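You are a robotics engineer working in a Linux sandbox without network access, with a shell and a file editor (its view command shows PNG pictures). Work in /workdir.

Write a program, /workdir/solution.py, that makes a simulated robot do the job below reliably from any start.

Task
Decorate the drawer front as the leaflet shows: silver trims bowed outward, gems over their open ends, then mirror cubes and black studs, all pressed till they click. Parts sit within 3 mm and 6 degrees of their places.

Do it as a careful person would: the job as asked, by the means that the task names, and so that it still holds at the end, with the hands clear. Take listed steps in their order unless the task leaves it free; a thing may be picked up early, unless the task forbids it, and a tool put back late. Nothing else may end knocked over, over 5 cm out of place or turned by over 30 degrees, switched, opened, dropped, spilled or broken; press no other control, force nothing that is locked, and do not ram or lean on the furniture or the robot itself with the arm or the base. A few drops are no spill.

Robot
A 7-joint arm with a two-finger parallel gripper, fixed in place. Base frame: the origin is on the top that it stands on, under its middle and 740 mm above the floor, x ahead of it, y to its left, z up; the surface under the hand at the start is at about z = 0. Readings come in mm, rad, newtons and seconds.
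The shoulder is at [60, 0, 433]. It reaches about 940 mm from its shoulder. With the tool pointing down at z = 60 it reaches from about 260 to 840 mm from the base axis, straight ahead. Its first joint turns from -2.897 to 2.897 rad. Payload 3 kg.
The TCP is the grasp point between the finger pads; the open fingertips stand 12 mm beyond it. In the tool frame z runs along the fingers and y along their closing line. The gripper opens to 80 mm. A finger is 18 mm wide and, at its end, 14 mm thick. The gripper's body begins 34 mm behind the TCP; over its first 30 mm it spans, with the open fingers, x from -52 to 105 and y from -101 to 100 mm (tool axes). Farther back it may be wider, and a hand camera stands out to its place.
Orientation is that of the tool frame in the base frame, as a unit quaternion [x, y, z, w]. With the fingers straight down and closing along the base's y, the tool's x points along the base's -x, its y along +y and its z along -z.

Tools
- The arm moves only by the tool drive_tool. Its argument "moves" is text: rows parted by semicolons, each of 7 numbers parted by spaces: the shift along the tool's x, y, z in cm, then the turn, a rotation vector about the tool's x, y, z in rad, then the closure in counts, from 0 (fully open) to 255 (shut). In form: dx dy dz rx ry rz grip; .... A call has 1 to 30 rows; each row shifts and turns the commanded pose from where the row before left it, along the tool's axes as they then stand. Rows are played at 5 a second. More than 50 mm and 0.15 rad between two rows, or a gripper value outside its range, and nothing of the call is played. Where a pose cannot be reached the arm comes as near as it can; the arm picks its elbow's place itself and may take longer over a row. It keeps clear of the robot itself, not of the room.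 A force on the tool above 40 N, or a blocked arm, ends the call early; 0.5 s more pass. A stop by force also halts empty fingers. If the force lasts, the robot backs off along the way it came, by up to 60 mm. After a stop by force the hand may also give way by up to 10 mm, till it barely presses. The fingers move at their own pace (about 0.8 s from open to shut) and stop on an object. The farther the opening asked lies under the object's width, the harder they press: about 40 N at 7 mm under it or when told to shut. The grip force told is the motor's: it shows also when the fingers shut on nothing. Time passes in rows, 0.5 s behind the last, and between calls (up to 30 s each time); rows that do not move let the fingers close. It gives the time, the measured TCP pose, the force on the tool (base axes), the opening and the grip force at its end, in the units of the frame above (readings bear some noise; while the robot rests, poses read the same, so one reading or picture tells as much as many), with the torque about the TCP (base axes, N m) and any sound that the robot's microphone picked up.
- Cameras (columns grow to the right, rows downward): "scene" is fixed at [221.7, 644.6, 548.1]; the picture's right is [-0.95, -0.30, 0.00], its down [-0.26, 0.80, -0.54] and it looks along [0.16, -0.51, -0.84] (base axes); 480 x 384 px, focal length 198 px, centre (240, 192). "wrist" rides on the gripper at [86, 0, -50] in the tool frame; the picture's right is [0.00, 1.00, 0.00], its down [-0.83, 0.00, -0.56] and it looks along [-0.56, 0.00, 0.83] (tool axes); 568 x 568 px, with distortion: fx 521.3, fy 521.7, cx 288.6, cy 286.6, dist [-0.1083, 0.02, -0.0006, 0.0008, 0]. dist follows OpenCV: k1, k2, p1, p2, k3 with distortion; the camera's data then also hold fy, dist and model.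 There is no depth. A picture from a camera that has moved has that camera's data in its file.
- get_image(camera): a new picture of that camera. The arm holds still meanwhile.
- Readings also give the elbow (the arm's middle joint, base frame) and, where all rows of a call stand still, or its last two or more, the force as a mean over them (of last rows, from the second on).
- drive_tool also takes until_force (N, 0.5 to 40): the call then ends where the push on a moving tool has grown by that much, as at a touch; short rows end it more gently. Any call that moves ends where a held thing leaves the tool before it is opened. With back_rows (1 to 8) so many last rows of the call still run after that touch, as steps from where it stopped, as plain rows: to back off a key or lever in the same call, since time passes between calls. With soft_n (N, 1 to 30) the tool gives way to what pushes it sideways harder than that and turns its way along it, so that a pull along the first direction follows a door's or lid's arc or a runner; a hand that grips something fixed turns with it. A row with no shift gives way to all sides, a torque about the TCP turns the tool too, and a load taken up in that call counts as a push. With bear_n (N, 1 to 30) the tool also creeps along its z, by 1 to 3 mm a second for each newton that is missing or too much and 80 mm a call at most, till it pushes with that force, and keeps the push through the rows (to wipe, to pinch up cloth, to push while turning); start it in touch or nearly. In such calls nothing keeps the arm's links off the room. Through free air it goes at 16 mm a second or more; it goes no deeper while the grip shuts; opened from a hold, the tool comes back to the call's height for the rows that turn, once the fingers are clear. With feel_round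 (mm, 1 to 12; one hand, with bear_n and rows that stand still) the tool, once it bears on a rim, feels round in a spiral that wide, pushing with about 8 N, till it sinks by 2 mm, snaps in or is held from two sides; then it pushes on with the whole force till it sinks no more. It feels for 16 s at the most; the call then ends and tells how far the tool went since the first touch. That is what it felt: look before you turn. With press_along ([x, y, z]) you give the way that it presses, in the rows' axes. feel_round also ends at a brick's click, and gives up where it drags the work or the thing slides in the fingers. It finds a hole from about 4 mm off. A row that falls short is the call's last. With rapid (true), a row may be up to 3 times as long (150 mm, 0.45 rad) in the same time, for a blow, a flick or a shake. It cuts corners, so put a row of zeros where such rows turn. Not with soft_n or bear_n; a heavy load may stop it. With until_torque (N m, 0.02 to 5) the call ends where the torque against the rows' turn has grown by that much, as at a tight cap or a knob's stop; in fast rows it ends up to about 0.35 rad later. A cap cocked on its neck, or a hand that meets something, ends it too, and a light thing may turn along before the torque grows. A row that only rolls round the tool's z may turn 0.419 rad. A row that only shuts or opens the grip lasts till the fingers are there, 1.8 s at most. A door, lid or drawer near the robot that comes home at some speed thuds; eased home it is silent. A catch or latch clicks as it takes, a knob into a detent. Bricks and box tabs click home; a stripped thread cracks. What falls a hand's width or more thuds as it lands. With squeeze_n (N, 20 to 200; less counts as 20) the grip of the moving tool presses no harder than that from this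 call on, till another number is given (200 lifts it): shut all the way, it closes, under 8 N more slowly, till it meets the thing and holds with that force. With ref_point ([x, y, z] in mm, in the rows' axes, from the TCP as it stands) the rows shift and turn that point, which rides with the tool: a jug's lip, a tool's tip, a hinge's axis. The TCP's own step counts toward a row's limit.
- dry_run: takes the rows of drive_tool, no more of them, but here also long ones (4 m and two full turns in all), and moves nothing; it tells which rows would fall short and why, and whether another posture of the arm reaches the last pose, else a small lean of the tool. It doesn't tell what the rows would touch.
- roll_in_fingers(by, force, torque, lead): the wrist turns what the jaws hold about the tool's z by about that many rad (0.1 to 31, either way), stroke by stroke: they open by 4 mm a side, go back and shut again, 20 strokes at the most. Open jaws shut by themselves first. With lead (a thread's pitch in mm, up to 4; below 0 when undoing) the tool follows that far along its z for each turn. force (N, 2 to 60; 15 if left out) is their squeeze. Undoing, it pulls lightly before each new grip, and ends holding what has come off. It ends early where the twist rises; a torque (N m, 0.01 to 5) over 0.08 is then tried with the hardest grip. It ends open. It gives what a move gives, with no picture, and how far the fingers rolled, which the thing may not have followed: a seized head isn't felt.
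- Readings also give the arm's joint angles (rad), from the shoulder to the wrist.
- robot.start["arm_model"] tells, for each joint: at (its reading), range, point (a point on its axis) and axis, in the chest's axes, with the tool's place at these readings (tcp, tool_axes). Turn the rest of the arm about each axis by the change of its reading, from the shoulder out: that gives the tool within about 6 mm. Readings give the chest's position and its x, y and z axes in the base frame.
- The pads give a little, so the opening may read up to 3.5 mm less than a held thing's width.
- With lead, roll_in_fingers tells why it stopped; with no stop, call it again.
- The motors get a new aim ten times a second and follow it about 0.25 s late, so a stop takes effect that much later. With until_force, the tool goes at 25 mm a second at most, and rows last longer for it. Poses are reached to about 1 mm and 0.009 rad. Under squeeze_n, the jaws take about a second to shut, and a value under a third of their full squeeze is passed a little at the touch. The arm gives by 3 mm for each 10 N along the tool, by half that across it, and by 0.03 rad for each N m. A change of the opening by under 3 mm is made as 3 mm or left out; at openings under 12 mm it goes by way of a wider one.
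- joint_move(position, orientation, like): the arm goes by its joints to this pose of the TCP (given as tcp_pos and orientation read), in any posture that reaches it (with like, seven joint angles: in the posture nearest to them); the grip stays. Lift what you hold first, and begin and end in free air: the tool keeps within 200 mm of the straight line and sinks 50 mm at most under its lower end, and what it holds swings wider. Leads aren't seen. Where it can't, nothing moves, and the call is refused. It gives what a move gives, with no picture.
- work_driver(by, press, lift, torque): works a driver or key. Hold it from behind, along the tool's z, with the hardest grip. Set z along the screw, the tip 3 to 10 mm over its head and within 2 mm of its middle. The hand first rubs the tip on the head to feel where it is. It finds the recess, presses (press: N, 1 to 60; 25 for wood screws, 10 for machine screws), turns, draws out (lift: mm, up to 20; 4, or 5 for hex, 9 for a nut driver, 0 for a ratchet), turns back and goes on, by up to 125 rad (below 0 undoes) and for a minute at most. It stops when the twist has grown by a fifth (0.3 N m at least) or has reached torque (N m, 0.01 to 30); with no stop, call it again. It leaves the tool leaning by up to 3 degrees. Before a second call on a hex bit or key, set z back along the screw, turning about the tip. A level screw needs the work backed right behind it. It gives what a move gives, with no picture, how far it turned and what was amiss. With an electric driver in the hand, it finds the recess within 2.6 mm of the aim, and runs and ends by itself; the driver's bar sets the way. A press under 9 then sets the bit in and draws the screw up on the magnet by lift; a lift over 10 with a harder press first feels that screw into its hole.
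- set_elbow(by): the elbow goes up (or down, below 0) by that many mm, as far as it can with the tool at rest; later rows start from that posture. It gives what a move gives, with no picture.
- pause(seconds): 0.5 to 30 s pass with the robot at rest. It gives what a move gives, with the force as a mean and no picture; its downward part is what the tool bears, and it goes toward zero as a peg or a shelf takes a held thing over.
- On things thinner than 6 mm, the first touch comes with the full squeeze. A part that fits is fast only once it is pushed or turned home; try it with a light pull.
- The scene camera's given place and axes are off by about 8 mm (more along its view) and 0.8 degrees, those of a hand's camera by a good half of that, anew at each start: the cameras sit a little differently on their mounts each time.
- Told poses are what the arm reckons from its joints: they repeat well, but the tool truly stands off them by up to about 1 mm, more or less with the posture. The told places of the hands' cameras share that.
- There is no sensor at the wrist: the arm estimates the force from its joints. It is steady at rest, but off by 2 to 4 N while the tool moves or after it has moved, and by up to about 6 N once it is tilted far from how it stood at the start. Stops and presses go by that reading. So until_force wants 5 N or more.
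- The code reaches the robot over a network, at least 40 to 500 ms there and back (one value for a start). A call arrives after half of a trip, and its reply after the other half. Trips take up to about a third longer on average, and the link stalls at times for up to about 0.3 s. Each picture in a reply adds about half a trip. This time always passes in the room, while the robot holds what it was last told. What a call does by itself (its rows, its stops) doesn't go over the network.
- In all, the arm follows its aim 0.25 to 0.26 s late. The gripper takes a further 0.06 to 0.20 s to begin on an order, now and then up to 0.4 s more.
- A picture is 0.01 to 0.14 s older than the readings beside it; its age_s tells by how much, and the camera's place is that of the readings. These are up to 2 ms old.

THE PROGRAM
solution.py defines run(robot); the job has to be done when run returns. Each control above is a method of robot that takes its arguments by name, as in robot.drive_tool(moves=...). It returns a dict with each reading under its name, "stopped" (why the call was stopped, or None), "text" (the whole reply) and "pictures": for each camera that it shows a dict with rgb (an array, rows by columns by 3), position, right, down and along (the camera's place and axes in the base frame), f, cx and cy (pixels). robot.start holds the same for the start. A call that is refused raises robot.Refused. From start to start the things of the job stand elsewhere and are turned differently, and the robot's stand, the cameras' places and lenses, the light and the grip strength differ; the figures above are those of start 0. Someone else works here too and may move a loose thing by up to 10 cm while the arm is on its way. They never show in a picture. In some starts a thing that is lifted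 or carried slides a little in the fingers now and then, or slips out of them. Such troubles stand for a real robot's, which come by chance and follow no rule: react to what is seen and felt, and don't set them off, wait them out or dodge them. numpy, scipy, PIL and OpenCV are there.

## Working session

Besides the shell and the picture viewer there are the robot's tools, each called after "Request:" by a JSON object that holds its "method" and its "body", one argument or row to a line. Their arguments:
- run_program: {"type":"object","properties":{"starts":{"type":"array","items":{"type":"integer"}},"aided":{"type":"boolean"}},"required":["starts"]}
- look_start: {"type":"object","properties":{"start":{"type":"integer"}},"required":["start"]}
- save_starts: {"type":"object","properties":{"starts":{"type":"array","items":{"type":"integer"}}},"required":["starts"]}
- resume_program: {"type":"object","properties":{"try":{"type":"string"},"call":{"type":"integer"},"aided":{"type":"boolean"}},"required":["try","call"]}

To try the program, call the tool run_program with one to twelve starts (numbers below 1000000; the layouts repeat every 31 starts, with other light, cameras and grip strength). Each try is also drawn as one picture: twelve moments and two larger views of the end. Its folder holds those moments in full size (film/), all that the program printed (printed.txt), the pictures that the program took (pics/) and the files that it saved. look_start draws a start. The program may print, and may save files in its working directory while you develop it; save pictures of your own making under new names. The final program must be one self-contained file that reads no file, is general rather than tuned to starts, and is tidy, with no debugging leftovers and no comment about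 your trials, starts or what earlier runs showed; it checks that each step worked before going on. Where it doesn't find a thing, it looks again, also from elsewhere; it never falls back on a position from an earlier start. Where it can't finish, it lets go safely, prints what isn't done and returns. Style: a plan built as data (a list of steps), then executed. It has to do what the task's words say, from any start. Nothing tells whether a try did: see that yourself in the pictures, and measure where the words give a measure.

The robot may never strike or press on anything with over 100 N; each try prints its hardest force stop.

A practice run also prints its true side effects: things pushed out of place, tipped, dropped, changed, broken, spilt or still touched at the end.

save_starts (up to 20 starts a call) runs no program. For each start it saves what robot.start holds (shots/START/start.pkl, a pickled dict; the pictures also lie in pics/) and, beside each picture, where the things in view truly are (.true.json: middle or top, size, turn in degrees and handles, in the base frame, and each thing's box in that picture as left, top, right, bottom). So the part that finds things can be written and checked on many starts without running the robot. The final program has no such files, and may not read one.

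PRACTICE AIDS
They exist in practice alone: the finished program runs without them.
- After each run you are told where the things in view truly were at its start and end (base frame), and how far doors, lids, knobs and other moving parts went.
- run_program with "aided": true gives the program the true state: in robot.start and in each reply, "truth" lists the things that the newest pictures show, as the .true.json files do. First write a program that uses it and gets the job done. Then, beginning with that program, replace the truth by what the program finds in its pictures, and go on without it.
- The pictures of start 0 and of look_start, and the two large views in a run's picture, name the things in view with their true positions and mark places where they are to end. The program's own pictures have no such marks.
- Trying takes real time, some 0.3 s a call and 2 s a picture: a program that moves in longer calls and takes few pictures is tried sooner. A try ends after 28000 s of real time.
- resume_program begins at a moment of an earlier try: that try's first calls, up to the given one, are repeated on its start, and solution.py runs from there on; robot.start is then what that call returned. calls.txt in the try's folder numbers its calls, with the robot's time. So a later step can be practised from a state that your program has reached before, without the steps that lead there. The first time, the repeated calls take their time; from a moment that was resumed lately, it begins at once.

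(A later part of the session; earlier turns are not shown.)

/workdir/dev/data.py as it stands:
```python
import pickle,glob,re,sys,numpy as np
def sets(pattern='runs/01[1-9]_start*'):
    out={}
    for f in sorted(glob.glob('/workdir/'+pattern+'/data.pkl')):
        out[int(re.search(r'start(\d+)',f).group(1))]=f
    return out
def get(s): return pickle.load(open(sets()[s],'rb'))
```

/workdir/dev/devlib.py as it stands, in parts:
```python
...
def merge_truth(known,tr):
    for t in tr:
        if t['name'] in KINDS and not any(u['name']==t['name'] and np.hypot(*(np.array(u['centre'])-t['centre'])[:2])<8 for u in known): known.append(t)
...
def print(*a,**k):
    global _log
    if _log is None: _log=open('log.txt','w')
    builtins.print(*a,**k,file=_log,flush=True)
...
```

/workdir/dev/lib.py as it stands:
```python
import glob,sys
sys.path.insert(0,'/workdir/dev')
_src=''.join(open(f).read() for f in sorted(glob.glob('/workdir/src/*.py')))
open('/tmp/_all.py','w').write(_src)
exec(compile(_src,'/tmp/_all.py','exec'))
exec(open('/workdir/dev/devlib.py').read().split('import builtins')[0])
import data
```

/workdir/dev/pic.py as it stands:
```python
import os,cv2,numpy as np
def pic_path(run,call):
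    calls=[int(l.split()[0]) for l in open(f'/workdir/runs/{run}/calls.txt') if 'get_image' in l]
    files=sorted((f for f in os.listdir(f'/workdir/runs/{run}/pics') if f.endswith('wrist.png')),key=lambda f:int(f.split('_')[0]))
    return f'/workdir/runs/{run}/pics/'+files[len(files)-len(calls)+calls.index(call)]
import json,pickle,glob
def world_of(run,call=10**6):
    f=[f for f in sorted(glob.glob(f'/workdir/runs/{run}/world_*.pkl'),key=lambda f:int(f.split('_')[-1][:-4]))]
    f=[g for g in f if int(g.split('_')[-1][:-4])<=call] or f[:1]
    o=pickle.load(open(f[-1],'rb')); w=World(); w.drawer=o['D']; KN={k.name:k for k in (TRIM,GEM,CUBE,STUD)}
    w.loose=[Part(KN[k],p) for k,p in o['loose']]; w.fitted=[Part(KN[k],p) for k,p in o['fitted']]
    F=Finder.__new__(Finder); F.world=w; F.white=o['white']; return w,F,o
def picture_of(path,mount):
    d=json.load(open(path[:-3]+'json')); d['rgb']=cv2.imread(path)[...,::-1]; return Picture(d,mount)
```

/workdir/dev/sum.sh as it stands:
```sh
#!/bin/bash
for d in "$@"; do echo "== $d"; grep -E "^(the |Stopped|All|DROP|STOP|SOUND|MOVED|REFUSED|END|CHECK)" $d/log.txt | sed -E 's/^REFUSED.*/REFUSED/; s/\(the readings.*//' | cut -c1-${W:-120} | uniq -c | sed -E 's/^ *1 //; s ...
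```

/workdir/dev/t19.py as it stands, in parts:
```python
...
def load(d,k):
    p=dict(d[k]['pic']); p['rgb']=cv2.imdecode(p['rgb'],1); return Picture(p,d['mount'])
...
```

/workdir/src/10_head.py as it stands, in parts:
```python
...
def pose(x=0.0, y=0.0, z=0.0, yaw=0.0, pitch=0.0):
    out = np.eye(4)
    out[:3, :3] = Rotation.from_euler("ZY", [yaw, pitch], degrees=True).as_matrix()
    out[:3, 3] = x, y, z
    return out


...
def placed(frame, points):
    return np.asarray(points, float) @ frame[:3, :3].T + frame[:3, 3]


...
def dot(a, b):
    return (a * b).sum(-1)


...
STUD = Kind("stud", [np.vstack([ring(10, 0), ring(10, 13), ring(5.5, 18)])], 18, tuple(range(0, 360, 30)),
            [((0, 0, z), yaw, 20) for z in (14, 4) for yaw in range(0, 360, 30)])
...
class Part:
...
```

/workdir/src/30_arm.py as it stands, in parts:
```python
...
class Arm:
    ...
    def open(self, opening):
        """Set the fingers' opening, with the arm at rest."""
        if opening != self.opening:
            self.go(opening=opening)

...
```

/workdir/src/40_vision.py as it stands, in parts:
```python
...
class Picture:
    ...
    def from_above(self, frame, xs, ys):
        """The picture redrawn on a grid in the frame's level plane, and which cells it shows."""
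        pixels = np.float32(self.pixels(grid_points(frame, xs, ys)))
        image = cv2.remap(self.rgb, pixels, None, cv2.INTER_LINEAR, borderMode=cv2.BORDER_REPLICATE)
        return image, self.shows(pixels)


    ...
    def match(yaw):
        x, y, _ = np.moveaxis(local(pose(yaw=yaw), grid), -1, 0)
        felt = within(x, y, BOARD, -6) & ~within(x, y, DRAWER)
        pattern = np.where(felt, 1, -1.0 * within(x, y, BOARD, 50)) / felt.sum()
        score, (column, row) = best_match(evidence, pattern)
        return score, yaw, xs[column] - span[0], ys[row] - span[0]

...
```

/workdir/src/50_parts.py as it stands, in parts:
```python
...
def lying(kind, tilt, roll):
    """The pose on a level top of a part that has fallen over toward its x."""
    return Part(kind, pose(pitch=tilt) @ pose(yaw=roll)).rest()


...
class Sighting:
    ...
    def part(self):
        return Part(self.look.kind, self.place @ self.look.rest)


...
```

Request:
{"method": "run_program", "body": {
  "starts": [32,35,39,44,45,46,51,56],
  "aided": true
}}

```text
start 32: the program ran to its end; ended at 670 s after 416 calls; force stops 1, the hardest at 40 N; side effects: none; picture: runs/036_start32/film.png
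truly, at the start (base frame, mm): bowed trim middle [234.0, 695.0, 22.0], turned -94.0 degrees; bowed trim middle [235.0, 95.0, 22.0], turned -86.0 degrees; gem plug middle [405.0, 417.0, 25.0], turned -124.0 degrees; gem plug middle [398.0, 768.0, 25.0], turned -177.0 degrees; gem plug middle [354.0, 34.0, 25.0], turned -62.0 degrees; gem plug middle [446.0, 71.0, 25.0], turned -42.0 degrees; mirror cube middle [399.0, 579.0, 22.0], turned -177.0 degrees; mirror cube middle [404.0, 475.0, 22.0], turned 110.0 degrees; mirror cube middle [410.0, 280.0, 22.0], turned -88.0 degrees; mirror cube middle [410.0, 205.0, 22.0], turned -83.0 degrees; black gem stud middle [227.0, 801.0, 19.0], turned -93.0 degrees; black gem stud middle [225.0, 10.0, 19.0], turned -90.0 degrees; drawer front middle [260.0, 395.0, 24.0], turned -90.0 degrees
truly, at the end (base frame, mm): bowed trim middle [259.0, 568.0, 38.0], turned 89.0 degrees; bowed trim middle [261.0, 222.0, 38.0], turned -89.0 degrees; gem plug middle [198.0, 229.0, 41.0], turned 30.0 degrees; gem plug middle [321.0, 558.0, 41.0], turned -90.0 degrees; gem plug middle [322.0, 232.0, 41.0], turned -89.0 degrees; gem plug middle [197.0, 555.0, 41.0], turned 31.0 degrees; mirror cube middle [285.0, 395.0, 38.0], turned 180.0 degrees; mirror cube middle [260.0, 382.0, 38.0], turned -180.0 degrees; mirror cube middle [260.0, 407.0, 38.0], turned 0.0 degrees; mirror cube middle [235.0, 395.0, 38.0], turned -89.0 degrees; black gem stud middle [260.0, 315.0, 35.0], turned 26.0 degrees; black gem stud middle [260.0, 475.0, 35.0], turned -90.0 degrees; drawer front middle [260.0, 395.0, 24.0], turned -90.0 degrees; green project board middle [305.0, 395.0, 13.0], turned -90.0 degrees; leaflet middle [577.0, 395.0, 133.0], turned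 -90.0 degrees

start 35: the program ran to its end; ended at 647 s after 374 calls; force stops 0; side effects: none; picture: runs/036_start35/film.png
truly, at the start (base frame, mm): bowed trim middle [234.0, 545.0, 22.0], turned -94.0 degrees; bowed trim middle [236.0, -55.0, 22.0], turned -86.0 degrees; gem plug middle [416.0, 583.0, 25.0], turned 66.0 degrees; gem plug middle [414.0, 649.0, 25.0], turned -33.0 degrees; gem plug middle [347.0, -233.0, 13.0], turned -7.0 degrees; gem plug middle [430.0, -138.0, 25.0], turned -106.0 degrees; mirror cube middle [398.0, 420.0, 22.0], turned 110.0 degrees; mirror cube middle [412.0, 264.0, 22.0], turned 128.0 degrees; mirror cube middle [394.0, 161.0, 22.0], turned -42.0 degrees; mirror cube middle [410.0, 55.0, 22.0], turned -83.0 degrees; black gem stud middle [247.0, -140.0, 19.0], turned 99.0 degrees; leaflet middle [577.0, 245.0, 133.0], turned -90.0 degrees; green project board middle [305.0, 245.0, 13.0], turned -90.0 degrees; drawer front middle [260.0, 245.0, 24.0], turned -90.0 degrees
truly, at the end (base frame, mm): bowed trim middle [260.0, 417.0, 38.0], turned 90.0 degrees; bowed trim middle [259.0, 71.0, 38.0], turned -89.0 degrees; gem plug middle [197.0, 84.0, 41.0], turned 150.0 degrees; gem plug middle [321.0, 407.0, 41.0], turned -90.0 degrees; gem plug middle [193.0, 407.0, 41.0], turned -90.0 degrees; gem plug middle [321.0, 81.0, 41.0], turned -89.0 degrees; mirror cube middle [285.0, 244.0, 38.0], turned 90.0 degrees; mirror cube middle [260.0, 257.0, 38.0], turned 90.0 degrees; mirror cube middle [260.0, 232.0, 38.0], turned 0.0 degrees; mirror cube middle [235.0, 244.0, 38.0], turned -90.0 degrees; black gem stud middle [260.0, 164.0, 35.0], turned 156.0 degrees; drawer front middle [260.0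, 244.0, 24.0], turned -90.0 degrees; green project board middle [305.0, 245.0, 13.0], turned -90.0 degrees; leaflet middle [577.0, 245.0, 133.0], turned -90.0 degrees

start 39: the program ran to its end; ended at 768 s after 459 calls; force stops 0; side effects: none; picture: runs/036_start39/film.png
truly, at the start (base frame, mm): bowed trim middle [234.0, 545.0, 22.0], turned -94.0 degrees; bowed trim middle [236.0, -55.0, 22.0], turned -86.0 degrees; gem plug middle [407.0, 577.0, 25.0], turned 1.0 degrees; gem plug middle [428.0, 661.0, 25.0], turned 0.0 degrees; gem plug middle [415.0, -162.0, 25.0], turned -131.0 degrees; gem plug middle [406.0, -38.0, 25.0], turned -110.0 degrees; mirror cube middle [393.0, 483.0, 22.0], turned 164.0 degrees; mirror cube middle [410.0, 360.0, 22.0], turned -93.0 degrees; mirror cube middle [408.0, 145.0, 22.0], turned 54.0 degrees; mirror cube middle [410.0, 55.0, 22.0], turned -83.0 degrees; black gem stud middle [235.0, 725.0, 9.0], turned 2.0 degrees; black gem stud middle [213.0, -126.0, 19.0], turned 124.0 degrees; drawer front middle [260.0, 245.0, 24.0], turned -90.0 degrees; green project board middle [305.0, 245.0, 13.0], turned -90.0 degrees
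truly, at the end (base frame, mm): bowed trim middle [258.0, 417.0, 38.0], turned 91.0 degrees; bowed trim middle [259.0, 71.0, 38.0], turned -89.0 degrees; gem plug middle [325.0, 405.0, 41.0], turned 30.0 degrees; gem plug middle [197.0, 405.0, 41.0], turned 29.0 degrees; gem plug middle [192.0, 81.0, 41.0], turned -90.0 degrees; gem plug middle [321.0, 81.0, 41.0], turned -90.0 degrees; mirror cube middle [234.0, 244.0, 38.0], turned 180.0 degrees; mirror cube middle [260.0, 257.0, 38.0], turned 0.0 degrees; mirror cube middle [260.0, 232.0, 38.0], turned 0.0 degrees; mirror cube middle [285.0, 244.0, 38.0], turned -90.0 degrees; black gem stud middle [260.0, 324.0, 35.0], turned 2.0 degrees; black gem stud middle [259.0, 164.0, 35.0], turned -173.0 degrees; drawer front middle [260.0, 244.0, 24.0], turned -90.0 degrees; green project board middle [305.0, 245.0, 13.0], turned -90.0 degrees; leaflet middle [577.0, 245.0, 133.0], turned -90.0 degrees

start 44: the program ran to its end; ended at 1134 s after 661 calls; force stops 0; side effects: none; picture: runs/036_start44/film.png
truly, at the start (base frame, mm): bowed trim middle [234.0, 645.0, 22.0], turned -94.0 degrees; bowed trim middle [236.0, 45.0, 22.0], turned -86.0 degrees; gem plug middle [406.0, 401.0, 25.0], turned 19.0 degrees; gem plug middle [410.0, 730.0, 25.0], turned -170.0 degrees; gem plug middle [340.0, 68.0, 25.0], turned 42.0 degrees; gem plug middle [418.0, -55.0, 25.0], turned -92.0 degrees; mirror cube middle [409.0, 592.0, 22.0], turned -36.0 degrees; mirror cube middle [399.0, 518.0, 22.0], turned -168.0 degrees; mirror cube middle [396.0, 234.0, 22.0], turned -97.0 degrees; mirror cube middle [407.0, 139.0, 22.0], turned -171.0 degrees; black gem stud middle [209.0, 809.0, 9.0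], turned -18.0 degrees; leaflet middle [577.0, 345.0, 133.0], turned -90.0 degrees; green project board middle [305.0, 345.0, 13.0], turned -90.0 degrees; drawer front middle [260.0, 345.0, 24.0], turned -90.0 degrees
truly, at the end (base frame, mm): bowed trim middle [262.0, 519.0, 38.0], turned 89.0 degrees; bowed trim middle [260.0, 174.0, 38.0], turned -90.0 degrees; gem plug middle [198.0, 181.0, 41.0], turned 30.0 degrees; gem plug middle [323.0, 510.0, 41.0], turned -89.0 degrees; gem plug middle [326.0, 181.0, 41.0], turned 30.0 degrees; gem plug middle [194.0, 510.0, 41.0], turned -90.0 degrees; mirror cube middle [236.0, 347.0, 38.0], turned 0.0 degrees; mirror cube middle [261.0, 359.0, 38.0], turned -90.0 degrees; mirror cube middle [261.0, 334.0, 38.0], turned -91.0 degrees; mirror cube middle [286.0, 347.0, 38.0], turned 180.0 degrees; black gem stud middle [261.0, 267.0, 35.0], turned -12.0 degrees; black gem stud middle [261.0, 427.0, 35.0], turned -88.0 degrees; drawer front middle [261.0, 347.0, 24.0], turned -90.0 degrees; green project board middle [305.0, 346.0, 13.0], turned -90.0 degrees; leaflet middle [577.0, 345.0, 133.0], turned -90.0 degrees

start 45: the program ran to its end; ended at 1049 s after 631 calls; force stops 0; side effects: none; picture: runs/036_start45/film.png
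truly, at the start (base frame, mm): bowed trim middle [215.0, 603.0, 22.0], turned -118.0 degrees; bowed trim middle [236.0, -5.0, 22.0], turned -86.0 degrees; gem plug middle [367.0, 561.0, 25.0], turned 15.0 degrees; gem plug middle [435.0, 661.0, 25.0], turned -50.0 degrees; gem plug middle [408.0, -99.0, 25.0], turned 36.0 degrees; gem plug middle [316.0, -130.0, 25.0], turned 120.0 degrees; mirror cube middle [402.0, 510.0, 22.0], turned -3.0 degrees; mirror cube middle [404.0, 322.0, 22.0], turned 153.0 degrees; mirror cube middle [410.0, 180.0, 22.0], turned -88.0 degrees; mirror cube middle [406.0, 91.0, 22.0], turned 82.0 degrees; black gem stud middle [255.0, -72.0, 19.0], turned 38.0 degrees; drawer front middle [260.0, 295.0, 24.0], turned -90.0 degrees; green project board middle [305.0, 295.0, 13.0], turned -90.0 degrees; leaflet middle [578.0, 287.0, 133.0], turned -90.0 degrees
truly, at the end (base frame, mm): bowed trim middle [261.0, 468.0, 38.0], turned 89.0 degrees; bowed trim middle [259.0, 122.0, 38.0], turned -91.0 degrees; gem plug middle [326.0, 456.0, 41.0], turned 30.0 degrees; gem plug middle [197.0, 461.0, 41.0], turned 150.0 degrees; gem plug middle [326.0, 130.0, 41.0], turned 30.0 degrees; gem plug middle [197.0, 135.0, 41.0], turned 149.0 degrees; mirror cube middle [260.0, 308.0, 38.0], turned 90.0 degrees; mirror cube middle [260.0, 283.0, 38.0], turned 179.0 degrees; mirror cube middle [235.0, 295.0, 38.0], turned 0.0 degrees; mirror cube middle [285.0, 295.0, 38.0], turned -90.0 degrees; black gem stud middle [260.0, 215.0, 35.0], turned 67.0 degrees; drawer front middle [260.0, 295.0, 24.0], turned -90.0 degrees; green project board middle [305.0, 295.0, 13.0], turned -90.0 degrees; leaflet middle [578.0, 287.0, 133.0], turned -90.0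 degrees

start 46: the program ran to its end; ended at 1148 s after 708 calls; force stops 0; side effects: none; picture: runs/036_start46/film.png
truly, at the start (base frame, mm): bowed trim middle [234.0, 545.0, 22.0], turned -94.0 degrees; bowed trim middle [236.0, -55.0, 22.0], turned -86.0 degrees; gem plug middle [330.0, 588.0, 25.0], turned -13.0 degrees; gem plug middle [382.0, 714.0, 14.0], turned -167.0 degrees; gem plug middle [450.0, -118.0, 25.0], turned 35.0 degrees; gem plug middle [299.0, -228.0, 13.0], turned 11.0 degrees; mirror cube middle [413.0, 480.0, 22.0], turned 74.0 degrees; mirror cube middle [402.0, 384.0, 22.0], turned 122.0 degrees; mirror cube middle [410.0, 130.0, 22.0], turned -88.0 degrees; mirror cube middle [401.0, 42.0, 22.0], turned 58.0 degrees; black gem stud middle [230.0, 604.0, 19.0], turned -33.0 degrees; black gem stud middle [224.0, -117.0, 19.0], turned 171.0 degrees; drawer front middle [260.0, 245.0, 24.0], turned -90.0 degrees; green project board middle [305.0, 245.0, 13.0], turned -90.0 degrees
truly, at the end (base frame, mm): bowed trim middle [258.0, 417.0, 38.0], turned 91.0 degrees; bowed trim middle [260.0, 71.0, 38.0], turned -89.0 degrees; gem plug middle [198.0, 84.0, 41.0], turned 150.0 degrees; gem plug middle [321.0, 407.0, 41.0], turned -90.0 degrees; gem plug middle [322.0, 81.0, 41.0], turned -89.0 degrees; gem plug middle [197.0, 405.0, 41.0], turned 31.0 degrees; mirror cube middle [235.0, 244.0, 38.0], turned 91.0 degrees; mirror cube middle [260.0, 257.0, 38.0], turned -180.0 degrees; mirror cube middle [260.0, 232.0, 38.0], turned 90.0 degrees; mirror cube middle [285.0, 244.0, 38.0], turned 90.0 degrees; black gem stud middle [260.0, 324.0, 35.0], turned -31.0 degrees; black gem stud middle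 [260.0, 164.0, 35.0], turned -127.0 degrees; drawer front middle [260.0, 244.0, 24.0], turned -90.0 degrees; green project board middle [305.0, 245.0, 13.0], turned -90.0 degrees; leaflet middle [577.0, 245.0, 133.0], turned -90.0 degrees

start 51: the program ran to its end; ended at 780 s after 464 calls; force stops 2, the hardest at 40 N; side effects: none; picture: runs/036_start51/film.png
truly, at the start (base frame, mm): bowed trim middle [622.0, 290.0, 22.0], turned -139.0 degrees; bowed trim middle [198.0, -135.0, 22.0], turned -131.0 degrees; gem plug middle [716.0, 223.0, 25.0], turned -112.0 degrees; gem plug middle [783.0, 288.0, 25.0], turned -137.0 degrees; gem plug middle [381.0, -245.0, 25.0], turned 30.0 degrees; gem plug middle [267.0, -254.0, 25.0], turned 31.0 degrees; mirror cube middle [681.0, 129.0, 22.0], turned -117.0 degrees; mirror cube middle [566.0, 12.0, 22.0], turned 171.0 degrees; mirror cube middle [453.0, -127.0, 22.0], turned -133.0 degrees; mirror cube middle [399.0, -180.0, 22.0], turned -128.0 degrees; black gem stud middle [711.0, 357.0, 19.0], turned -113.0 degrees; drawer front middle [428.0, 60.0, 24.0], turned -135.0 degrees; green project board middle [460.0, 28.0, 13.0], turned -135.0 degrees; leaflet middle [652.0, -164.0, 133.0], turned -135.0 degrees
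truly, at the end (base frame, mm): bowed trim middle [304.0, -62.0, 38.0], turned -135.0 degrees; bowed trim middle [549.0, 182.0, 38.0], turned 45.0 degrees; gem plug middle [586.0, 132.0, 41.0], turned -135.0 degrees; gem plug middle [496.0, 218.0, 41.0], turned -15.0 degrees; gem plug middle [355.0, -99.0, 41.0], turned -134.0 degrees; gem plug middle [266.0, -13.0, 41.0], turned -15.0 degrees; mirror cube middle [409.0, 78.0, 38.0], turned -135.0 degrees; mirror cube middle [418.0, 51.0, 38.0], turned 135.0 degrees; mirror cube middle [436.0, 69.0, 38.0], turned -45.0 degrees; mirror cube middle [445.0, 42.0, 38.0], turned -135.0 degrees; black gem stud middle [370.0, 3.0, 35.0], turned -114.0 degrees; black gem stud middle [484.0, 116.0, 35.0], turned -22.0 degrees; drawer front middle [427.0, 60.0, 24.0], turned -135.0 degrees; green project board middle [460.0, 28.0, 13.0], turned -135.0 degrees; leaflet middle [652.0, -164.0, 133.0], turned -135.0 degrees

start 56: the program ran to its end; ended at 708 s after 416 calls; force stops 0; side effects: none; picture: runs/036_start56/film.png
truly, at the start (base frame, mm): bowed trim middle [234.0, 645.0, 22.0], turned -94.0 degrees; bowed trim middle [236.0, 45.0, 22.0], turned -86.0 degrees; gem plug middle [423.0, 393.0, 25.0], turned -4.0 degrees; gem plug middle [392.0, -10.0, 25.0], turned -136.0 degrees; gem plug middle [279.0, -89.0, 25.0], turned 34.0 degrees; mirror cube middle [410.0, 535.0, 22.0], turned -98.0 degrees; mirror cube middle [410.0, 460.0, 22.0], turned -93.0 degrees; mirror cube middle [410.0, 230.0, 22.0], turned -88.0 degrees; mirror cube middle [391.0, 144.0, 22.0], turned 119.0 degrees; drawer front middle [260.0, 345.0, 24.0], turned -90.0 degrees; green project board middle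 [305.0, 345.0, 13.0], turned -90.0 degrees; leaflet middle [577.0, 345.0, 133.0], turned -90.0 degrees
truly, at the end (base frame, mm): bowed trim middle [260.0, 517.0, 38.0], turned 89.0 degrees; bowed trim middle [259.0, 171.0, 38.0], turned -90.0 degrees; gem plug middle [197.0, 184.0, 41.0], turned 150.0 degrees; gem plug middle [321.0, 507.0, 41.0], turned -90.0 degrees; gem plug middle [321.0, 181.0, 41.0], turned -90.0 degrees; mirror cube middle [260.0, 357.0, 38.0], turned 0.0 degrees; mirror cube middle [285.0, 344.0, 38.0], turned -90.0 degrees; mirror cube middle [260.0, 332.0, 38.0], turned -90.0 degrees; mirror cube middle [234.0, 345.0, 38.0], turned 90.0 degrees; black gem stud middle [260.0, 425.0, 35.0], turned 148.0 degrees; black gem stud middle [260.0, 265.0, 35.0], turned -172.0 degrees; drawer front middle [260.0, 345.0, 24.0], turned -90.0 degrees; green project board middle [305.0, 345.0, 13.0], turned -90.0 degrees; leaflet middle [577.0, 345.0, 133.0], turned -90.0 degrees
```

```bash
cd /workdir && dev/sum.sh runs/036_* | grep -v REFUSED; grep -c REFUSED runs/036_*/log.txt | tr '\n' ' '
```

```text
== runs/036_start32
STOP call 48 drive_tool stopped in row 1: the force on the tool passed its limit at 40 N 
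the near left gem: the gem has slid in the fingers
All parts are fitted.
END 664.9 calls 384 fitted 12
CHECK 12 worst off 1.6 yaw 1 z 0 tilt 0 yaws 111001000100
== runs/036_start35
All parts are fitted.
END 640.1 calls 346 fitted 12
CHECK 12 worst off 1.5 yaw 1 z 0 tilt 0 yaws 101000000000
== runs/036_start39
the left cube: the fingers did not close on the cube as expected
All parts are fitted.
END 762.7 calls 431 fitted 12
CHECK 12 worst off 2.4 yaw 1 z 0 tilt 0 yaws 110001000000
== runs/036_start44
the right cube: the fingers did not close on the cube as expected
MOVED call 425 drive_tool drawer front [260.0, 345.0, 24.0] -90.0 -> [261.0, 347.0, 24.0] -90.0
the right stud: the pegs were not found
All parts are fitted.
END 1127.0 calls 625 fitted 12
CHECK 12 worst off 1.6 yaw 1 z 0 tilt 0 yaws 010010100000
== runs/036_start45
the right cube: the cube has slid in the fingers
the left cube: the fingers did not close on the cube as expected
the left cube: the cube has slid in the fingers
2 the far cube: the cube has slid in the fingers
All parts are fitted.
END 1041.9 calls 595 fitted 12
CHECK 12 worst off 1.6 yaw 1 z 0 tilt 0 yaws 110100100000
== runs/036_start46
2 the far right gem: the gem has slid in the fingers
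the near right gem: the gem has slid in the fingers
the near right gem: the gem has slid in the fingers
the near left gem: the gem has slid in the fingers
the near cube: the cube has slid in the fingers
All parts are fitted.
END 1142.5 calls 629 fitted 12
CHECK 12 worst off 2.4 yaw 1 z 0 tilt 0 yaws 111001000100
== runs/036_start51
STOP call 76 drive_tool stopped in row 3: the force on the tool passed its limit at 40 N 
STOP call 79 drive_tool stopped in row 4: the force on the tool passed its limit at 40 N 
All parts are fitted.
END 774.5 calls 430 fitted 12
CHECK 12 worst off 1.6 yaw 1 z 0 tilt 0 yaws 001000000000
== runs/036_start56
All parts are fitted.
END 702.7 calls 384 fitted 12
CHECK 12 worst off 2.4 yaw 1 z 0 tilt 0 yaws 010001000000
runs/036_start32/log.txt:2 runs/036_start35/log.txt:0 runs/036_start39/log.txt:0 runs/036_start44/log.txt:6 runs/036_start45/log.txt:0 runs/036_start46/log.txt:39 runs/036_start51/log.txt:6 runs/036_start56/log.txt:4 
```

View /workdir/runs/036_start56/film.png

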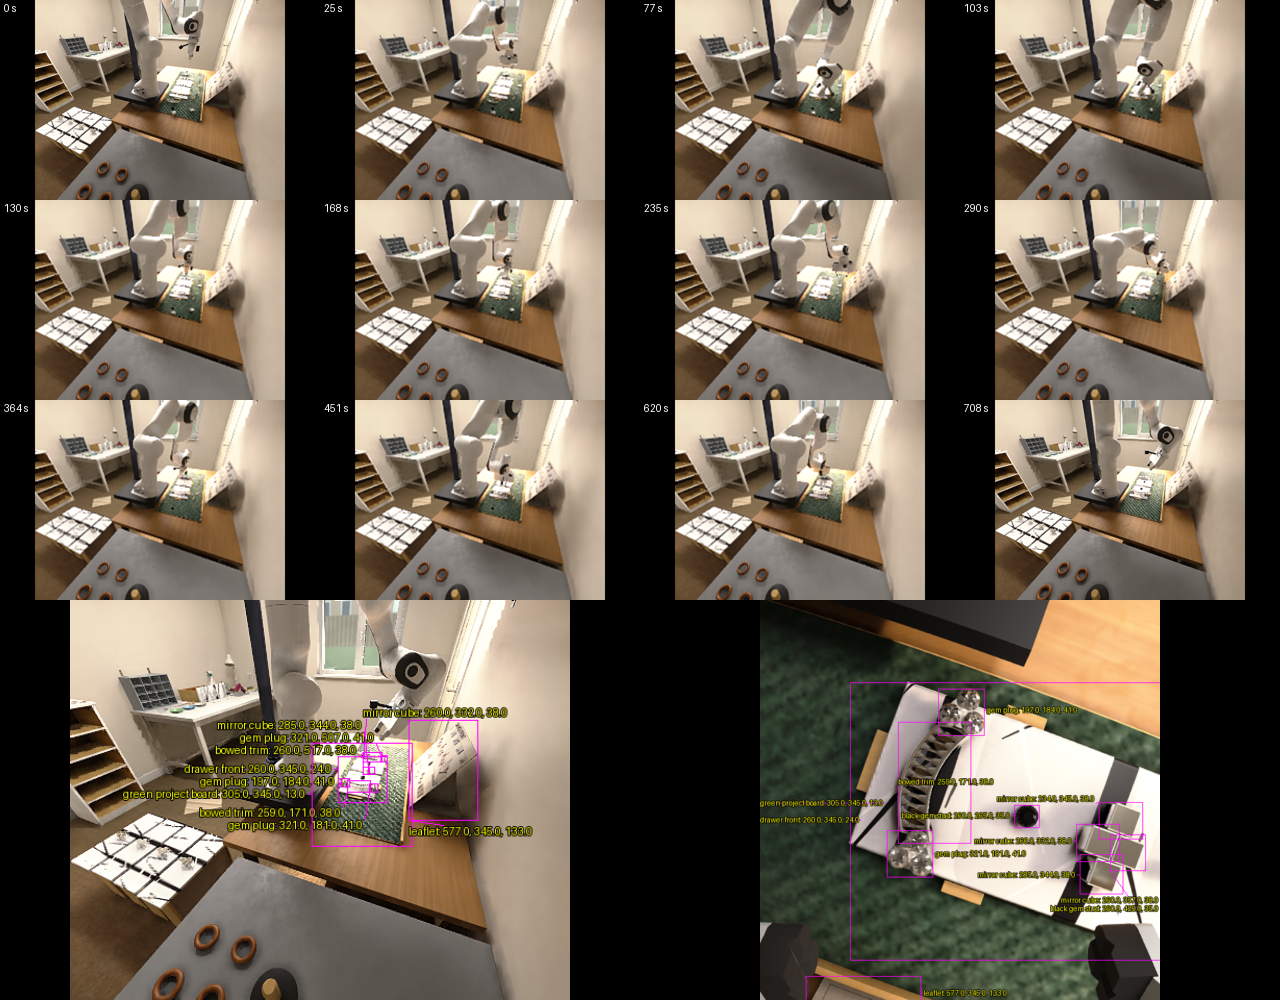

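```bash
cd /workdir && grep -h "slid True" runs/036_*/log.txt | cut -c1-100; echo; grep -h "slid False" runs/036_*/log.txt | tr -d '[]' | awk '{d=sqrt($5*$5+$6*$6); y=($9<0?-$9:$9); if (d>2||y>2||$11>2) print}' | head; for s in 39 44 45; do grep -v "^JM\|REFUSED\|^  look" runs/036_start$s/log.txt | grep -B2 -A4 "did not close" | cut -c1-170 | grep -v "^ALL"; done; grep -v "^JM\|REFUSED\|^  look" runs/036_start44/log.txt | grep -A75 "STEP the right stud" | grep -v "^slid\|^  press" | cut -c1-150 | head -40
```

```text
slid True #192 d [ 0.47  1.08 -1.69] dyaw 1.1 tilt 5
slid True #211 d [-0.35  1.28 -2.1 ] dyaw 0.4 tilt 1
slid True #335 d [-0.89  0.68 -3.09] dyaw 0.4 tilt 1
slid True #403 d [-1.5   0.49 -1.3 ] dyaw 0.1 tilt 1
slid True #439 d [-1.36  0.6  -2.8 ] dyaw 0.2 tilt 1
slid True #113 d [ 0.91 -1.02 -1.91] dyaw -0.0 tilt 5
slid True #141 d [ 0.64 -0.49 -2.39] dyaw 15.7 tilt 5
slid True #201 d [0.28 1.17 0.41] dyaw -16.9 tilt 2
slid True #240 d [-0.54 -2.33 -1.12] dyaw 27.7 tilt 3
slid True #368 d [-0.3   0.89 -0.09] dyaw -17.4 tilt 1
slid True #500 d [ 0.17 -0.15 -2.5 ] dyaw -0.2 tilt 0

slid False #70 d  1.14  1.77 -0.5  dyaw -0.0 tilt 0
slid False #143 d -1.54  1.37 -0.81 dyaw -0.3 tilt 1
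slid False #379 d  1.06  0.44 -1.4  dyaw -0.0 tilt 180
slid False #388 d  0.76  0.34 -0.9  dyaw -0.0 tilt 180
slid False #396 d  1.48  1.02 -1.   dyaw -0.0 tilt 180
slid False #405 d  1.26  0.84 -0.5  dyaw -0.0 tilt 180
slid False #413 d  1.46  0.24 -1.1  dyaw -0.0 tilt 180
slid False #421 d  1.56  0.14 -0.7  dyaw -0.0 tilt 180
slid False #431 d  0.76  0.94 -1.   dyaw -0.0 tilt 179
slid False #439 d  0.88  0.82 -1.   dyaw 0.0 tilt 179
inspect #238 ('cube', [-115.0, 150.0, 22.2], 'tilt 0') -> ('cube', [-115.2, 150.5, 22.2], 'tilt 0') d [0.6 0.6 0. ] dyaw -0.1 tilt 0
pick cube [409.4  359.4   35.78] yaw 357 z [ 0.17 -0.01 -0.98] open 40.6
the left cube: the fingers did not close on the cube as expected
drawer motion (array([0.99, 0.01]), np.float64(-0.0))
inspect #252 ('cube', [-115.2, 150.5, 22.2], 'tilt 0') -> None
search #252 [('cube', [188.8, 148.8, 22.2], 'tilt 0'), ('cube', [-238.8, 133.7, 22.2], 'tilt 0'), ('stud', [-481.7, -25.1, 9.0], 'tilt 0'), ('stud', [371.3, -46.2, 19.0],
inspect #208 ('cube', [111.2, 136.2, 22.2], 'tilt 0') -> ('cube', [110.9, 136.3, 22.2], 'tilt 0') d [-0.34 -0.78  0.  ] dyaw 0.1 tilt 0
pick cube [396.34 234.78  37.  ] yaw 353 z [ 0. -0. -1.] open 40.6
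the right cube: the fingers did not close on the cube as expected
drawer motion (array([-0.99,  0.01]), np.float64(-0.01))
inspect #223 ('cube', [110.9, 136.3, 22.2], 'tilt 0') -> None
search #223 [('cube', [206.2, 147.5, 22.2], 'tilt 0'), ('cube', [-172.5, 140.0, 22.2], 'tilt 0'), ('stud', [-466.3, -52.6, 9.0], 'tilt 0'), ('cube', [-247.5, 148.7, 22.2]
socket ('cube', [114.9, 150.4, 22.2], 'tilt 0')
pick cube [413.55 179.52  32.  ] yaw 2 z [ 0.  0. -1.] open 40.6
the left cube: the fingers did not close on the cube as expected
drawer motion (array([-0.01,  0.  ]), np.float64(-0.0))
inspect #278 ('cube', [114.9, 150.4, 22.2], 'tilt 0') -> None
search #278 [('cube', [203.7, 146.2, 22.2], 'tilt 0'), ('stud', [-385.0, -33.7, 19.0], 'tilt 0'), ('stud', [366.2, -6.2, 19.0], 'tilt 0'), ('cube', [-215.0, 141.2, 22.2],
STEP the right stud 665.5
inspect #366 ('stud', [-466.3, -52.6, 9.0], 'tilt 0') -> ('stud', [-463.0, -51.3, 9.0], 'tilt 0') d [0.22 0.37 0.  ] dyaw -0.0 tilt 180
pick stud [208.78 808.63  17.35] yaw 90 z [ 0.    0.34 -0.94] open 36
lifted #373 t 685.6 [208.7, 808.7, 80.5] F [-0.1, -1.8, -0.6] T [0.25, 0.05, 0.03] w 18.1 29.8 []
miss [ 0.77  0.82 10.  ]
miss [ 0.27 -0.58 10.1 ]
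miss [-1.13  0.92 10.  ]
miss [-1.43 -0.38  9.9 ]
miss [ 3.27 -0.18  9.9 ]
MOVED call 425 drive_tool drawer front [260.0, 345.0, 24.0] -90.0 -> [261.0, 347.0, 24.0] -90.0
miss [-0.03 -2.18  9.9 ]
miss [ 2.97 -1.18 10.  ]
miss [-0.53  2.92  9.8 ]
miss [ 1.97 -0.78 10.  ]
miss [2.97 2.82 9.9 ]
miss [-2.23 -1.68 10.1 ]
miss [2.27 2.42 9.9 ]
miss [-2.93  1.22  9.7 ]
miss [ 1.97 -2.28 10.  ]
the right stud: the pegs were not found
set down [380.07 315.66  10.  ] [0. 0. 1.]
drawer motion (array([-1.86,  1.33]), np.float64(-0.17))
ALL [('stud', [29.0, 118.0, 19.0], 180)]
inspect #513 ('stud', [29.0, 119.4, 20.2], 'tilt 1') -> ('stud', [29.0, 118.6, 19.0], 'tilt 0') d [-0.92 -0.21  0.  ] dyaw -0.0 tilt 180
socket ('stud', [29.0, 118.6, 19.0], 'tilt 180')
pick stud [379.9  313.21  27.  ] yaw 270 z [ 0.    0.77 -0.64] open 36
lifted #522 t 935.4 [379.5, 312.6, 89.8] F [-0.4, -2.5, -0.5] T [0.17, 0.12, 0.1] w 18.9 29.8 []
set down [381.49 385.97  22.48] [-0.   -0.98 -0.21]
inspect #534 ('stud', [-30.2, 119.8, 19.8], 'tilt 102') -> ('stud', [-34.0, 118.7, 20.0], 'tilt 90') d [ -0.04  -9.17 -14.  ] dyaw 0.0 tilt 89
pick stud [380.13 386.18  25.  ] yaw 91 z [-0.  0. -1.] open 36
lifted #542 t 975.5 [379.9, 386.8, 87.2] F [0.1, -1.3, -0.8] T [0.23, -0.02, -0.11] w 17.8 30.4 []
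set down [396.47 446.12  20.  ] [ 0.02 -1.    0.  ]
inspect #551 ('stud', [-90.4, 134.6, 20.0], 'tilt 90') -> ('stud', [-91.1, 135.7, 20.0], 'tilt 90') d [ -0.14 -10.18 -14.  ] dyaw -0.0 tilt 89
pick stud [397.51 430.68  26.23] yaw 91 z [-0.01  0.44 -0.9 ] open 36
```

```bash
cd /workdir && cat > /tmp/t.py <<'E'
exec(open('/workdir/dev/lib.py').read()); exec(open('/workdir/dev/pic.py').read())
import re
for s in range(31):
    known=[]
    for f in sorted(glob.glob(f'/workdir/shots/{s}/pics/*.true.json')): merge_truth(known,json.load(open(f))['things'])
    t=[(k['name'][:9],k['tilt'],k['foot_top_z'][0]) for k in known if k['tilt']>3 or abs(k['foot_top_z'][0]-10)>1]
    if t: print(s,t,end='; ')
print()
vals=[]
for d in sorted(glob.glob('/workdir/runs/036_*')):
    run=os.path.basename(d); w,F,o=world_of(run,30)
    calls=[int(l.split()[0]) for l in open(f'{d}/calls.txt') if 'get_image' in l]
    allc=[l.split() for l in open(f'{d}/calls.txt') if l[0].isdigit()]
    idx=[int(c[0]) for c in allc if c[-1]!='dry_run' and 'refus' not in ' '.join(c)]
    for l in open(d+'/log.txt'):
        m=re.match(r"inspect #(\d+) .* -> \('stud', \[(.*?)\], 'tilt 0'\).*tilt (\d+)",l)
        if not m: continue
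        mid=placed(w.drawer,[float(v) for v in m[2].split(',')]); part=Part(STUD,pose(*mid[:2],mid[2]-9))
        best=None
        for c in calls:
            if not int(m[1])<=c<int(m[1])+130: continue
            dd=json.load(open(pic_path(run,c)[:-3]+'json'))
            if abs(np.linalg.norm(np.array(dd['position'])-mid)-190)<12 and np.dot(dd['along'],(mid-dd['position']))>175: best=c; break
        if best is None: continue
        p=picture_of(pic_path(run,best),o['mount']); g=part.pose@lying(STUD,180,0)
        span=np.arange(-8,8.1,0.25); logs=np.log(p.from_above(g,span,span)[0]/F.white+8); r=np.hypot(span,span[:,None])
        vals.append((int(m[3]),round(float(np.median(logs[abs(r-4.3)<0.6])-np.median(logs[r<2.2])),2)))
print(sorted(vals))
E
python3 /tmp/t.py; grep -h "^hole" runs/03[0-5]*/log.txt runs/02*/log.txt 2>/dev/null| awk '{print $2}' | sort -n | tr '\n' ' '
```

```text
3 [('black gem', 0, 0.0)]; 4 [('gem plug', 83, -15.0)]; 5 [('gem plug', 70, -11.0)]; 6 [('black gem', 0, 0.0)]; 8 [('black gem', 0, 0.0)]; 9 [('gem plug', 83, -15.0)]; 12 [('gem plug', 83, -15.0)]; 15 [('gem plug', 83, -15.0)]; 16 [('gem plug', 83, -15.0)]; 18 [('gem plug', 83, -15.0)]; 21 [('gem plug', 83, -15.0)]; 26 [('gem plug', 72, -10.0)]; 27 [('gem plug', 83, -15.0)]; 30 [('black gem', 0, 0.0)]; 
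[(0, -0.11), (0, 0.01), (0, 0.01), (0, 0.05), (0, 0.06), (0, 0.08), (0, 0.11), (0, 0.16), (0, 0.17), (0, 0.17), (0, 0.2), (0, 0.27), (0, 0.28), (0, 0.29), (0, 0.37), (0, 0.37), (180, 0.63), (180, 0.83)]
-0.07 -0.02 0.05 0.07 0.08 0.09 0.12 0.12 0.18 0.34 0.75 
```

```bash
cd /workdir && sed -i "s/^vals=\[\]/vals=[];ims=[]/; s/^        vals.append/        sp=np.arange(-14,14.1,0.2); ims.append((int(m[3]),np.clip(255*(p.from_above(g,sp,sp)[0]\/F.white\/255)**0.6,0,255)[...,::-1].astype(np.uint8)))\n        vals.append/" /tmp/t.py && sed -i "s/^for s in range(31)/for s in range(0)/" /tmp/t.py && cat >> /tmp/t.py <<'E'
o=sorted(range(len(vals)),key=lambda i:vals[i]); t=[cv2.putText(ims[i][1].copy(),str(vals[i]),(2,12),0,0.45,(0,255,255)) for i in o]
t+= [t[0]*0]*(-len(t)%9)
cv2.imwrite('/tmp/v1.png',np.vstack([np.hstack(t[i:i+9]) for i in range(0,len(t),9)]))
E
python3 /tmp/t.py >/dev/null
```

```text
(no output)
```

View /tmp/v1.png

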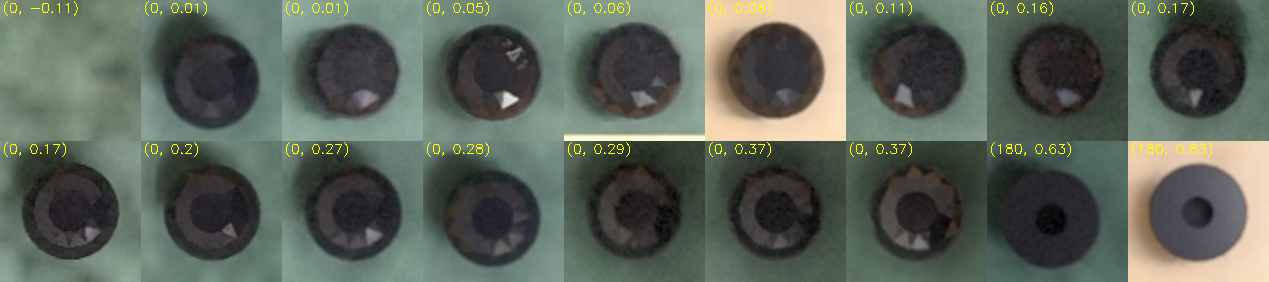

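```bash
cd /workdir && python3 - <<'E'
s=open('/tmp/t.py').read()
s=s[:s.index('o=sorted(range')]
s=s.replace("round(float(np.median(logs[abs(r-4.3)<0.6])-np.median(logs[r<2.2])),2)","*[round(float(v),2) for v in met(logs.mean(-1),r)]").replace("vals=[];","""def met(L,r):
    hole,rim,face=(np.median(L[(r>a)&(r<b)]) for a,b in ((-1,2.2),(3.6,4.6),(5.3,7)))
    F=L[(r>5)&(r<8)]
    return rim-hole-abs(face-rim),rim-hole,np.percentile(F,90)-np.percentile(F,10)
vals=[];""")
exec(s)
E
```

```text
[(0, -0.29, 0.18, 0.92), (0, -0.22, 0.09, 0.85), (0, -0.21, 0.2, 1.28), (0, -0.19, 0.09, 0.71), (0, -0.16, -0.14, 0.21), (0, -0.15, 0.01, 1.05), (0, -0.12, -0.02, 0.65), (0, -0.12, 0.12, 0.77), (0, -0.07, 0.2, 0.98), (0, -0.05, 0.05, 0.4), (0, -0.03, 0.03, 0.58), (0, -0.02, 0.0, 0.73), (0, -0.02, 0.24, 1.07), (0, -0.01, 0.12, 0.75), (0, 0.05, 0.08, 0.6), (0, 0.08, 0.24, 0.7), (180, 0.6, 0.64, 0.21), (180, 0.8, 0.81, 0.5)]
```

```bash
cd /workdir && for s in 32 51; do grep -v "^JM\|REFUSED\|^  look" runs/036_start$s/log.txt | grep -B3 -A3 "^STOP" | cut -c1-170; done; grep -h -A12 "STEP the .* trim" runs/036_*/log.txt | grep -c xx; grep -h "press False" runs/036_*/log.txt | sed -E 's/.*F \[([^]]*)\].*/\1/' | tr -d , | awk '$3>24{printf "%.0f/%.0f ", $3, sqrt($1*$1+$2*$2)}'; grep -h proud runs/036_*/log.txt | awk '{printf "%s ",$2}'
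```

```text
lifted #31 t 61.3 [235.9, 85.7, 89.4] F [0.9, 1.6, -2.3] T [-0.12, 0.13, -0.06] w 28.1 24.3 []
slid False #36 d [-0.22 -0.47  0.7 ] dyaw 1.0 tilt 0
  press False #46 t 87.3 [261.9, 215.7, 40.5] F [2.0, 0.0, 33.8] T [-0.26, 0.08, 0.13] w 28.1 24.0 []
STOP call 48 drive_tool stopped in row 1: the force on the tool passed its limit at 40 N (the readings are from after the stop); the commanded pose is now the measured on
  press False #58 t 108.4 [259.7, 215.1, 64.1] F [-3.4, 0.4, 33.7] T [0.24, 0.0, -0.02] w 0.0 18.7 []
proud -0.3
STEP the left trim 111.0
pick trim [615.21 284.84  27.  ] yaw 131 z [-0.11  0.13 -0.98] open 44
lifted #61 t 134.9 [614.8, 285.4, 88.3] F [0.6, 1.5, 0.0] T [-0.24, 0.12, 0.15] w 27.9 21.5 []
slid False #68 d [-0.6  -0.37 -0.4 ] dyaw 0.0 tilt 0
STOP call 76 drive_tool stopped in row 3: the force on the tool passed its limit at 40 N (the readings are from after the stop); the commanded pose is now the measured on
STOP call 79 drive_tool stopped in row 4: the force on the tool passed its limit at 40 N (the readings are from after the stop); the commanded pose is now the measured on
  press False #81 t 166.6 [300.8, -66.9, 39.5] F [-5.0, -2.6, 29.7] T [-0.58, 0.35, -0.04] w 27.9 21.8 []
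  press False #93 t 186.6 [301.0, -67.3, 63.0] F [-1.2, 2.0, 33.7] T [-0.35, 0.07, 0.14] w 0.0 17.1 []
proud -0.3
0
34/2 34/3 30/3 33/3 29/0 34/3 31/4 33/6 33/2 34/4 32/5 32/3 35/3 36/4 32/6 34/7 31/3 34/4 30/6 33/5 32/3 36/5 34/5 33/5 30/6 34/2 31/0 33/3 31/3 34/5 32/6 33/3 -0.3 0.3 -0.3 0.3 -0.5 -0.1 -0.8 -0.8 -0.6 -0.5 -0.2 0.2 -0.3 -0.3 -0.4 0.0 
```

```bash
cd /workdir && grep -v "^JM\|REFUSED\|^  look" runs/036_start51/log.txt | sed -n '1,14p' | cut -c1-170; sed -n '74,90p' runs/036_start51/calls.txt; grep "^JM" runs/036_start51/log.txt | awk '$2>55 && $2<70' | cut -c1-220
```

```text
search #51 [('gem', [246.2, 177.5, 25.5], 'tilt 0'), ('cube', [115.0, 148.8, 22.2], 'tilt 0'), ('cube', [188.7, 148.7, 22.2], 'tilt 0'), ('gem', [297.5, 10.0, 25.0], 'til
STEP the right trim 116.7
inspect #53 ('trim', [-293.7, -25.0, 22.0], 'tilt 0') -> ('trim', [-292.1, -25.9, 22.0], 'tilt 0') d [1.05 0.17 0.  ] dyaw 0.0 tilt 0
pick trim [615.21 284.84  27.  ] yaw 131 z [-0.11  0.13 -0.98] open 44
lifted #61 t 134.9 [614.8, 285.4, 88.3] F [0.6, 1.5, 0.0] T [-0.24, 0.12, 0.15] w 27.9 21.5 []
slid False #68 d [-0.6  -0.37 -0.4 ] dyaw 0.0 tilt 0
STOP call 76 drive_tool stopped in row 3: the force on the tool passed its limit at 40 N (the readings are from after the stop); the commanded pose is now the measured on
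STOP call 79 drive_tool stopped in row 4: the force on the tool passed its limit at 40 N (the readings are from after the stop); the commanded pose is now the measured on
  press False #81 t 166.6 [300.8, -66.9, 39.5] F [-5.0, -2.6, 29.7] T [-0.58, 0.35, -0.04] w 27.9 21.8 []
  press False #93 t 186.6 [301.0, -67.3, 63.0] F [-1.2, 2.0, 33.7] T [-0.35, 0.07, 0.14] w 0.0 17.1 []
proud -0.3
STEP the left trim 189.2
inspect #100 ('trim', [-6.3, -20.5, 38.0], 'tilt 0') -> None
search #112 [('cube', [-65.0, 131.2, 22.2], 'tilt 0'), ('gem', [-318.7, 90.0, 25.5], 'tilt 0'), ('gem', [-411.2, 92.5, 25.5], 'tilt 0'), ('cube', [-226.2, 128.8, 22.2], '
74 153.7 s drive_tool
75 155.1 s drive_tool
76 156.7 s drive_tool
77 158.0 s drive_tool
78 159.1 s drive_tool
79 160.7 s drive_tool
80 162.3 s drive_tool
81 163.5 s drive_tool
82 165.1 s drive_tool
83 166.6 s drive_tool
84 167.8 s drive_tool
85 168.8 s drive_tool
86 170.5 s drive_tool
87 171.7 s drive_tool
88 172.6 s drive_tool
89 177.6 s drive_tool
90 179.1 s drive_tool
JM 62 136.6 [0.152, 0.84, 0.3, 1.82, -0.112, 0.567, -1.822] [-0.278, 0.521, 0.244, 2.419, -0.335, 0.33, -2.067] [-0.279, 0.522, 0.246, 2.417, -0.337, 0.332, -2.065]
JM 63 138.2 [-0.279, 0.522, 0.246, 2.417, -0.337, 0.332, -2.065] [-0.656, 0.369, 0.113, 2.947, -0.662, -0.004, -2.235] [-0.661, 0.367, 0.12, 2.95, -0.656, -0.003, -2.238]
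```

```bash
cd /workdir && grep -v "^JM\|REFUSED" runs/036_start51/log.txt | grep -E "^search|^inspect|look|^pick|^STEP" | head -22 | sed -E "s/, 'tilt 0'//g; s/[',]//g" | cut -c1-520; sed -n '1,60p' runs/036_start51/calls.txt | awk '{printf "%s ", substr($4,1,1)}'
```

```text
search #51 [(gem [246.2 177.5 25.5]) (cube [115.0 148.8 22.2]) (cube [188.7 148.7 22.2]) (gem [297.5 10.0 25.0] tilt 84) (cube [-228.7 130.0 22.2]) (cube [-65.0 131.2 22.2]) (gem [-321.2 91.2 25.5]) (trim [-293.7 -25.0 22.0]) (gem [336.2 107.5 25.5]) (gem [-411.2 92.5 25.5]) (stud [386.2 2.5 19.0]) (stud [-407.5 -10.0 19.0])]
STEP the right trim 116.7
  look 0 0.73
inspect #53 (trim [-293.7 -25.0 22.0]) -> (trim [-292.1 -25.9 22.0]) d [1.05 0.17 0.  ] dyaw 0.0 tilt 0
pick trim [615.21 284.84  27.  ] yaw 131 z [-0.11  0.13 -0.98] open 44
STEP the left trim 189.2
inspect #100 (trim [-6.3 -20.5 38.0]) -> None
search #112 [(cube [-65.0 131.2 22.2]) (gem [-318.7 90.0 25.5]) (gem [-411.2 92.5 25.5]) (cube [-226.2 128.8 22.2]) (stud [-408.7 -10.0 19.0]) (gem [333.7 103.8 25.5]) (gem [247.5 178.7 25.5]) (cube [190.0 148.8 22.2]) (cube [113.7 150.0 22.2]) (stud [390.0 -1.2 20.0] tilt 90) (trim [306.2 -25.0 22.0])]
  look 0 0.67
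inspect #114 (trim [306.2 -25.0 22.0]) -> (trim [308.3 -23.3 22.0]) d [0.78 0.44 0.  ] dyaw 0.1 tilt 0
pick trim [ 204.92 -150.41   27.  ] yaw 149 z [-0.15  0.09 -0.98] open 44
STEP the far right gem 318.0
  look 5 0.34
  look 6 0.45
  look 1 0.81
inspect #161 (gem [247.5 178.7 25.5]) -> (gem [247.9 180.2 25.5]) d [0.79 0.04 0.  ] dyaw 0.2 tilt 0
pick gem [ 375.83 -237.41   35.5 ] yaw 300 z [ 0. -0. -1.] open 56
STEP the near right gem 378.4
  look 4 0.36
  look 5 0.40
  look 6 0.50
  look 1 0.82
j g j g j g j g j g j g j g j g j g j g j g j j g j g j j j j g j g j j g j g j j j j g j j j j g j g j g d j d d d d g 
```

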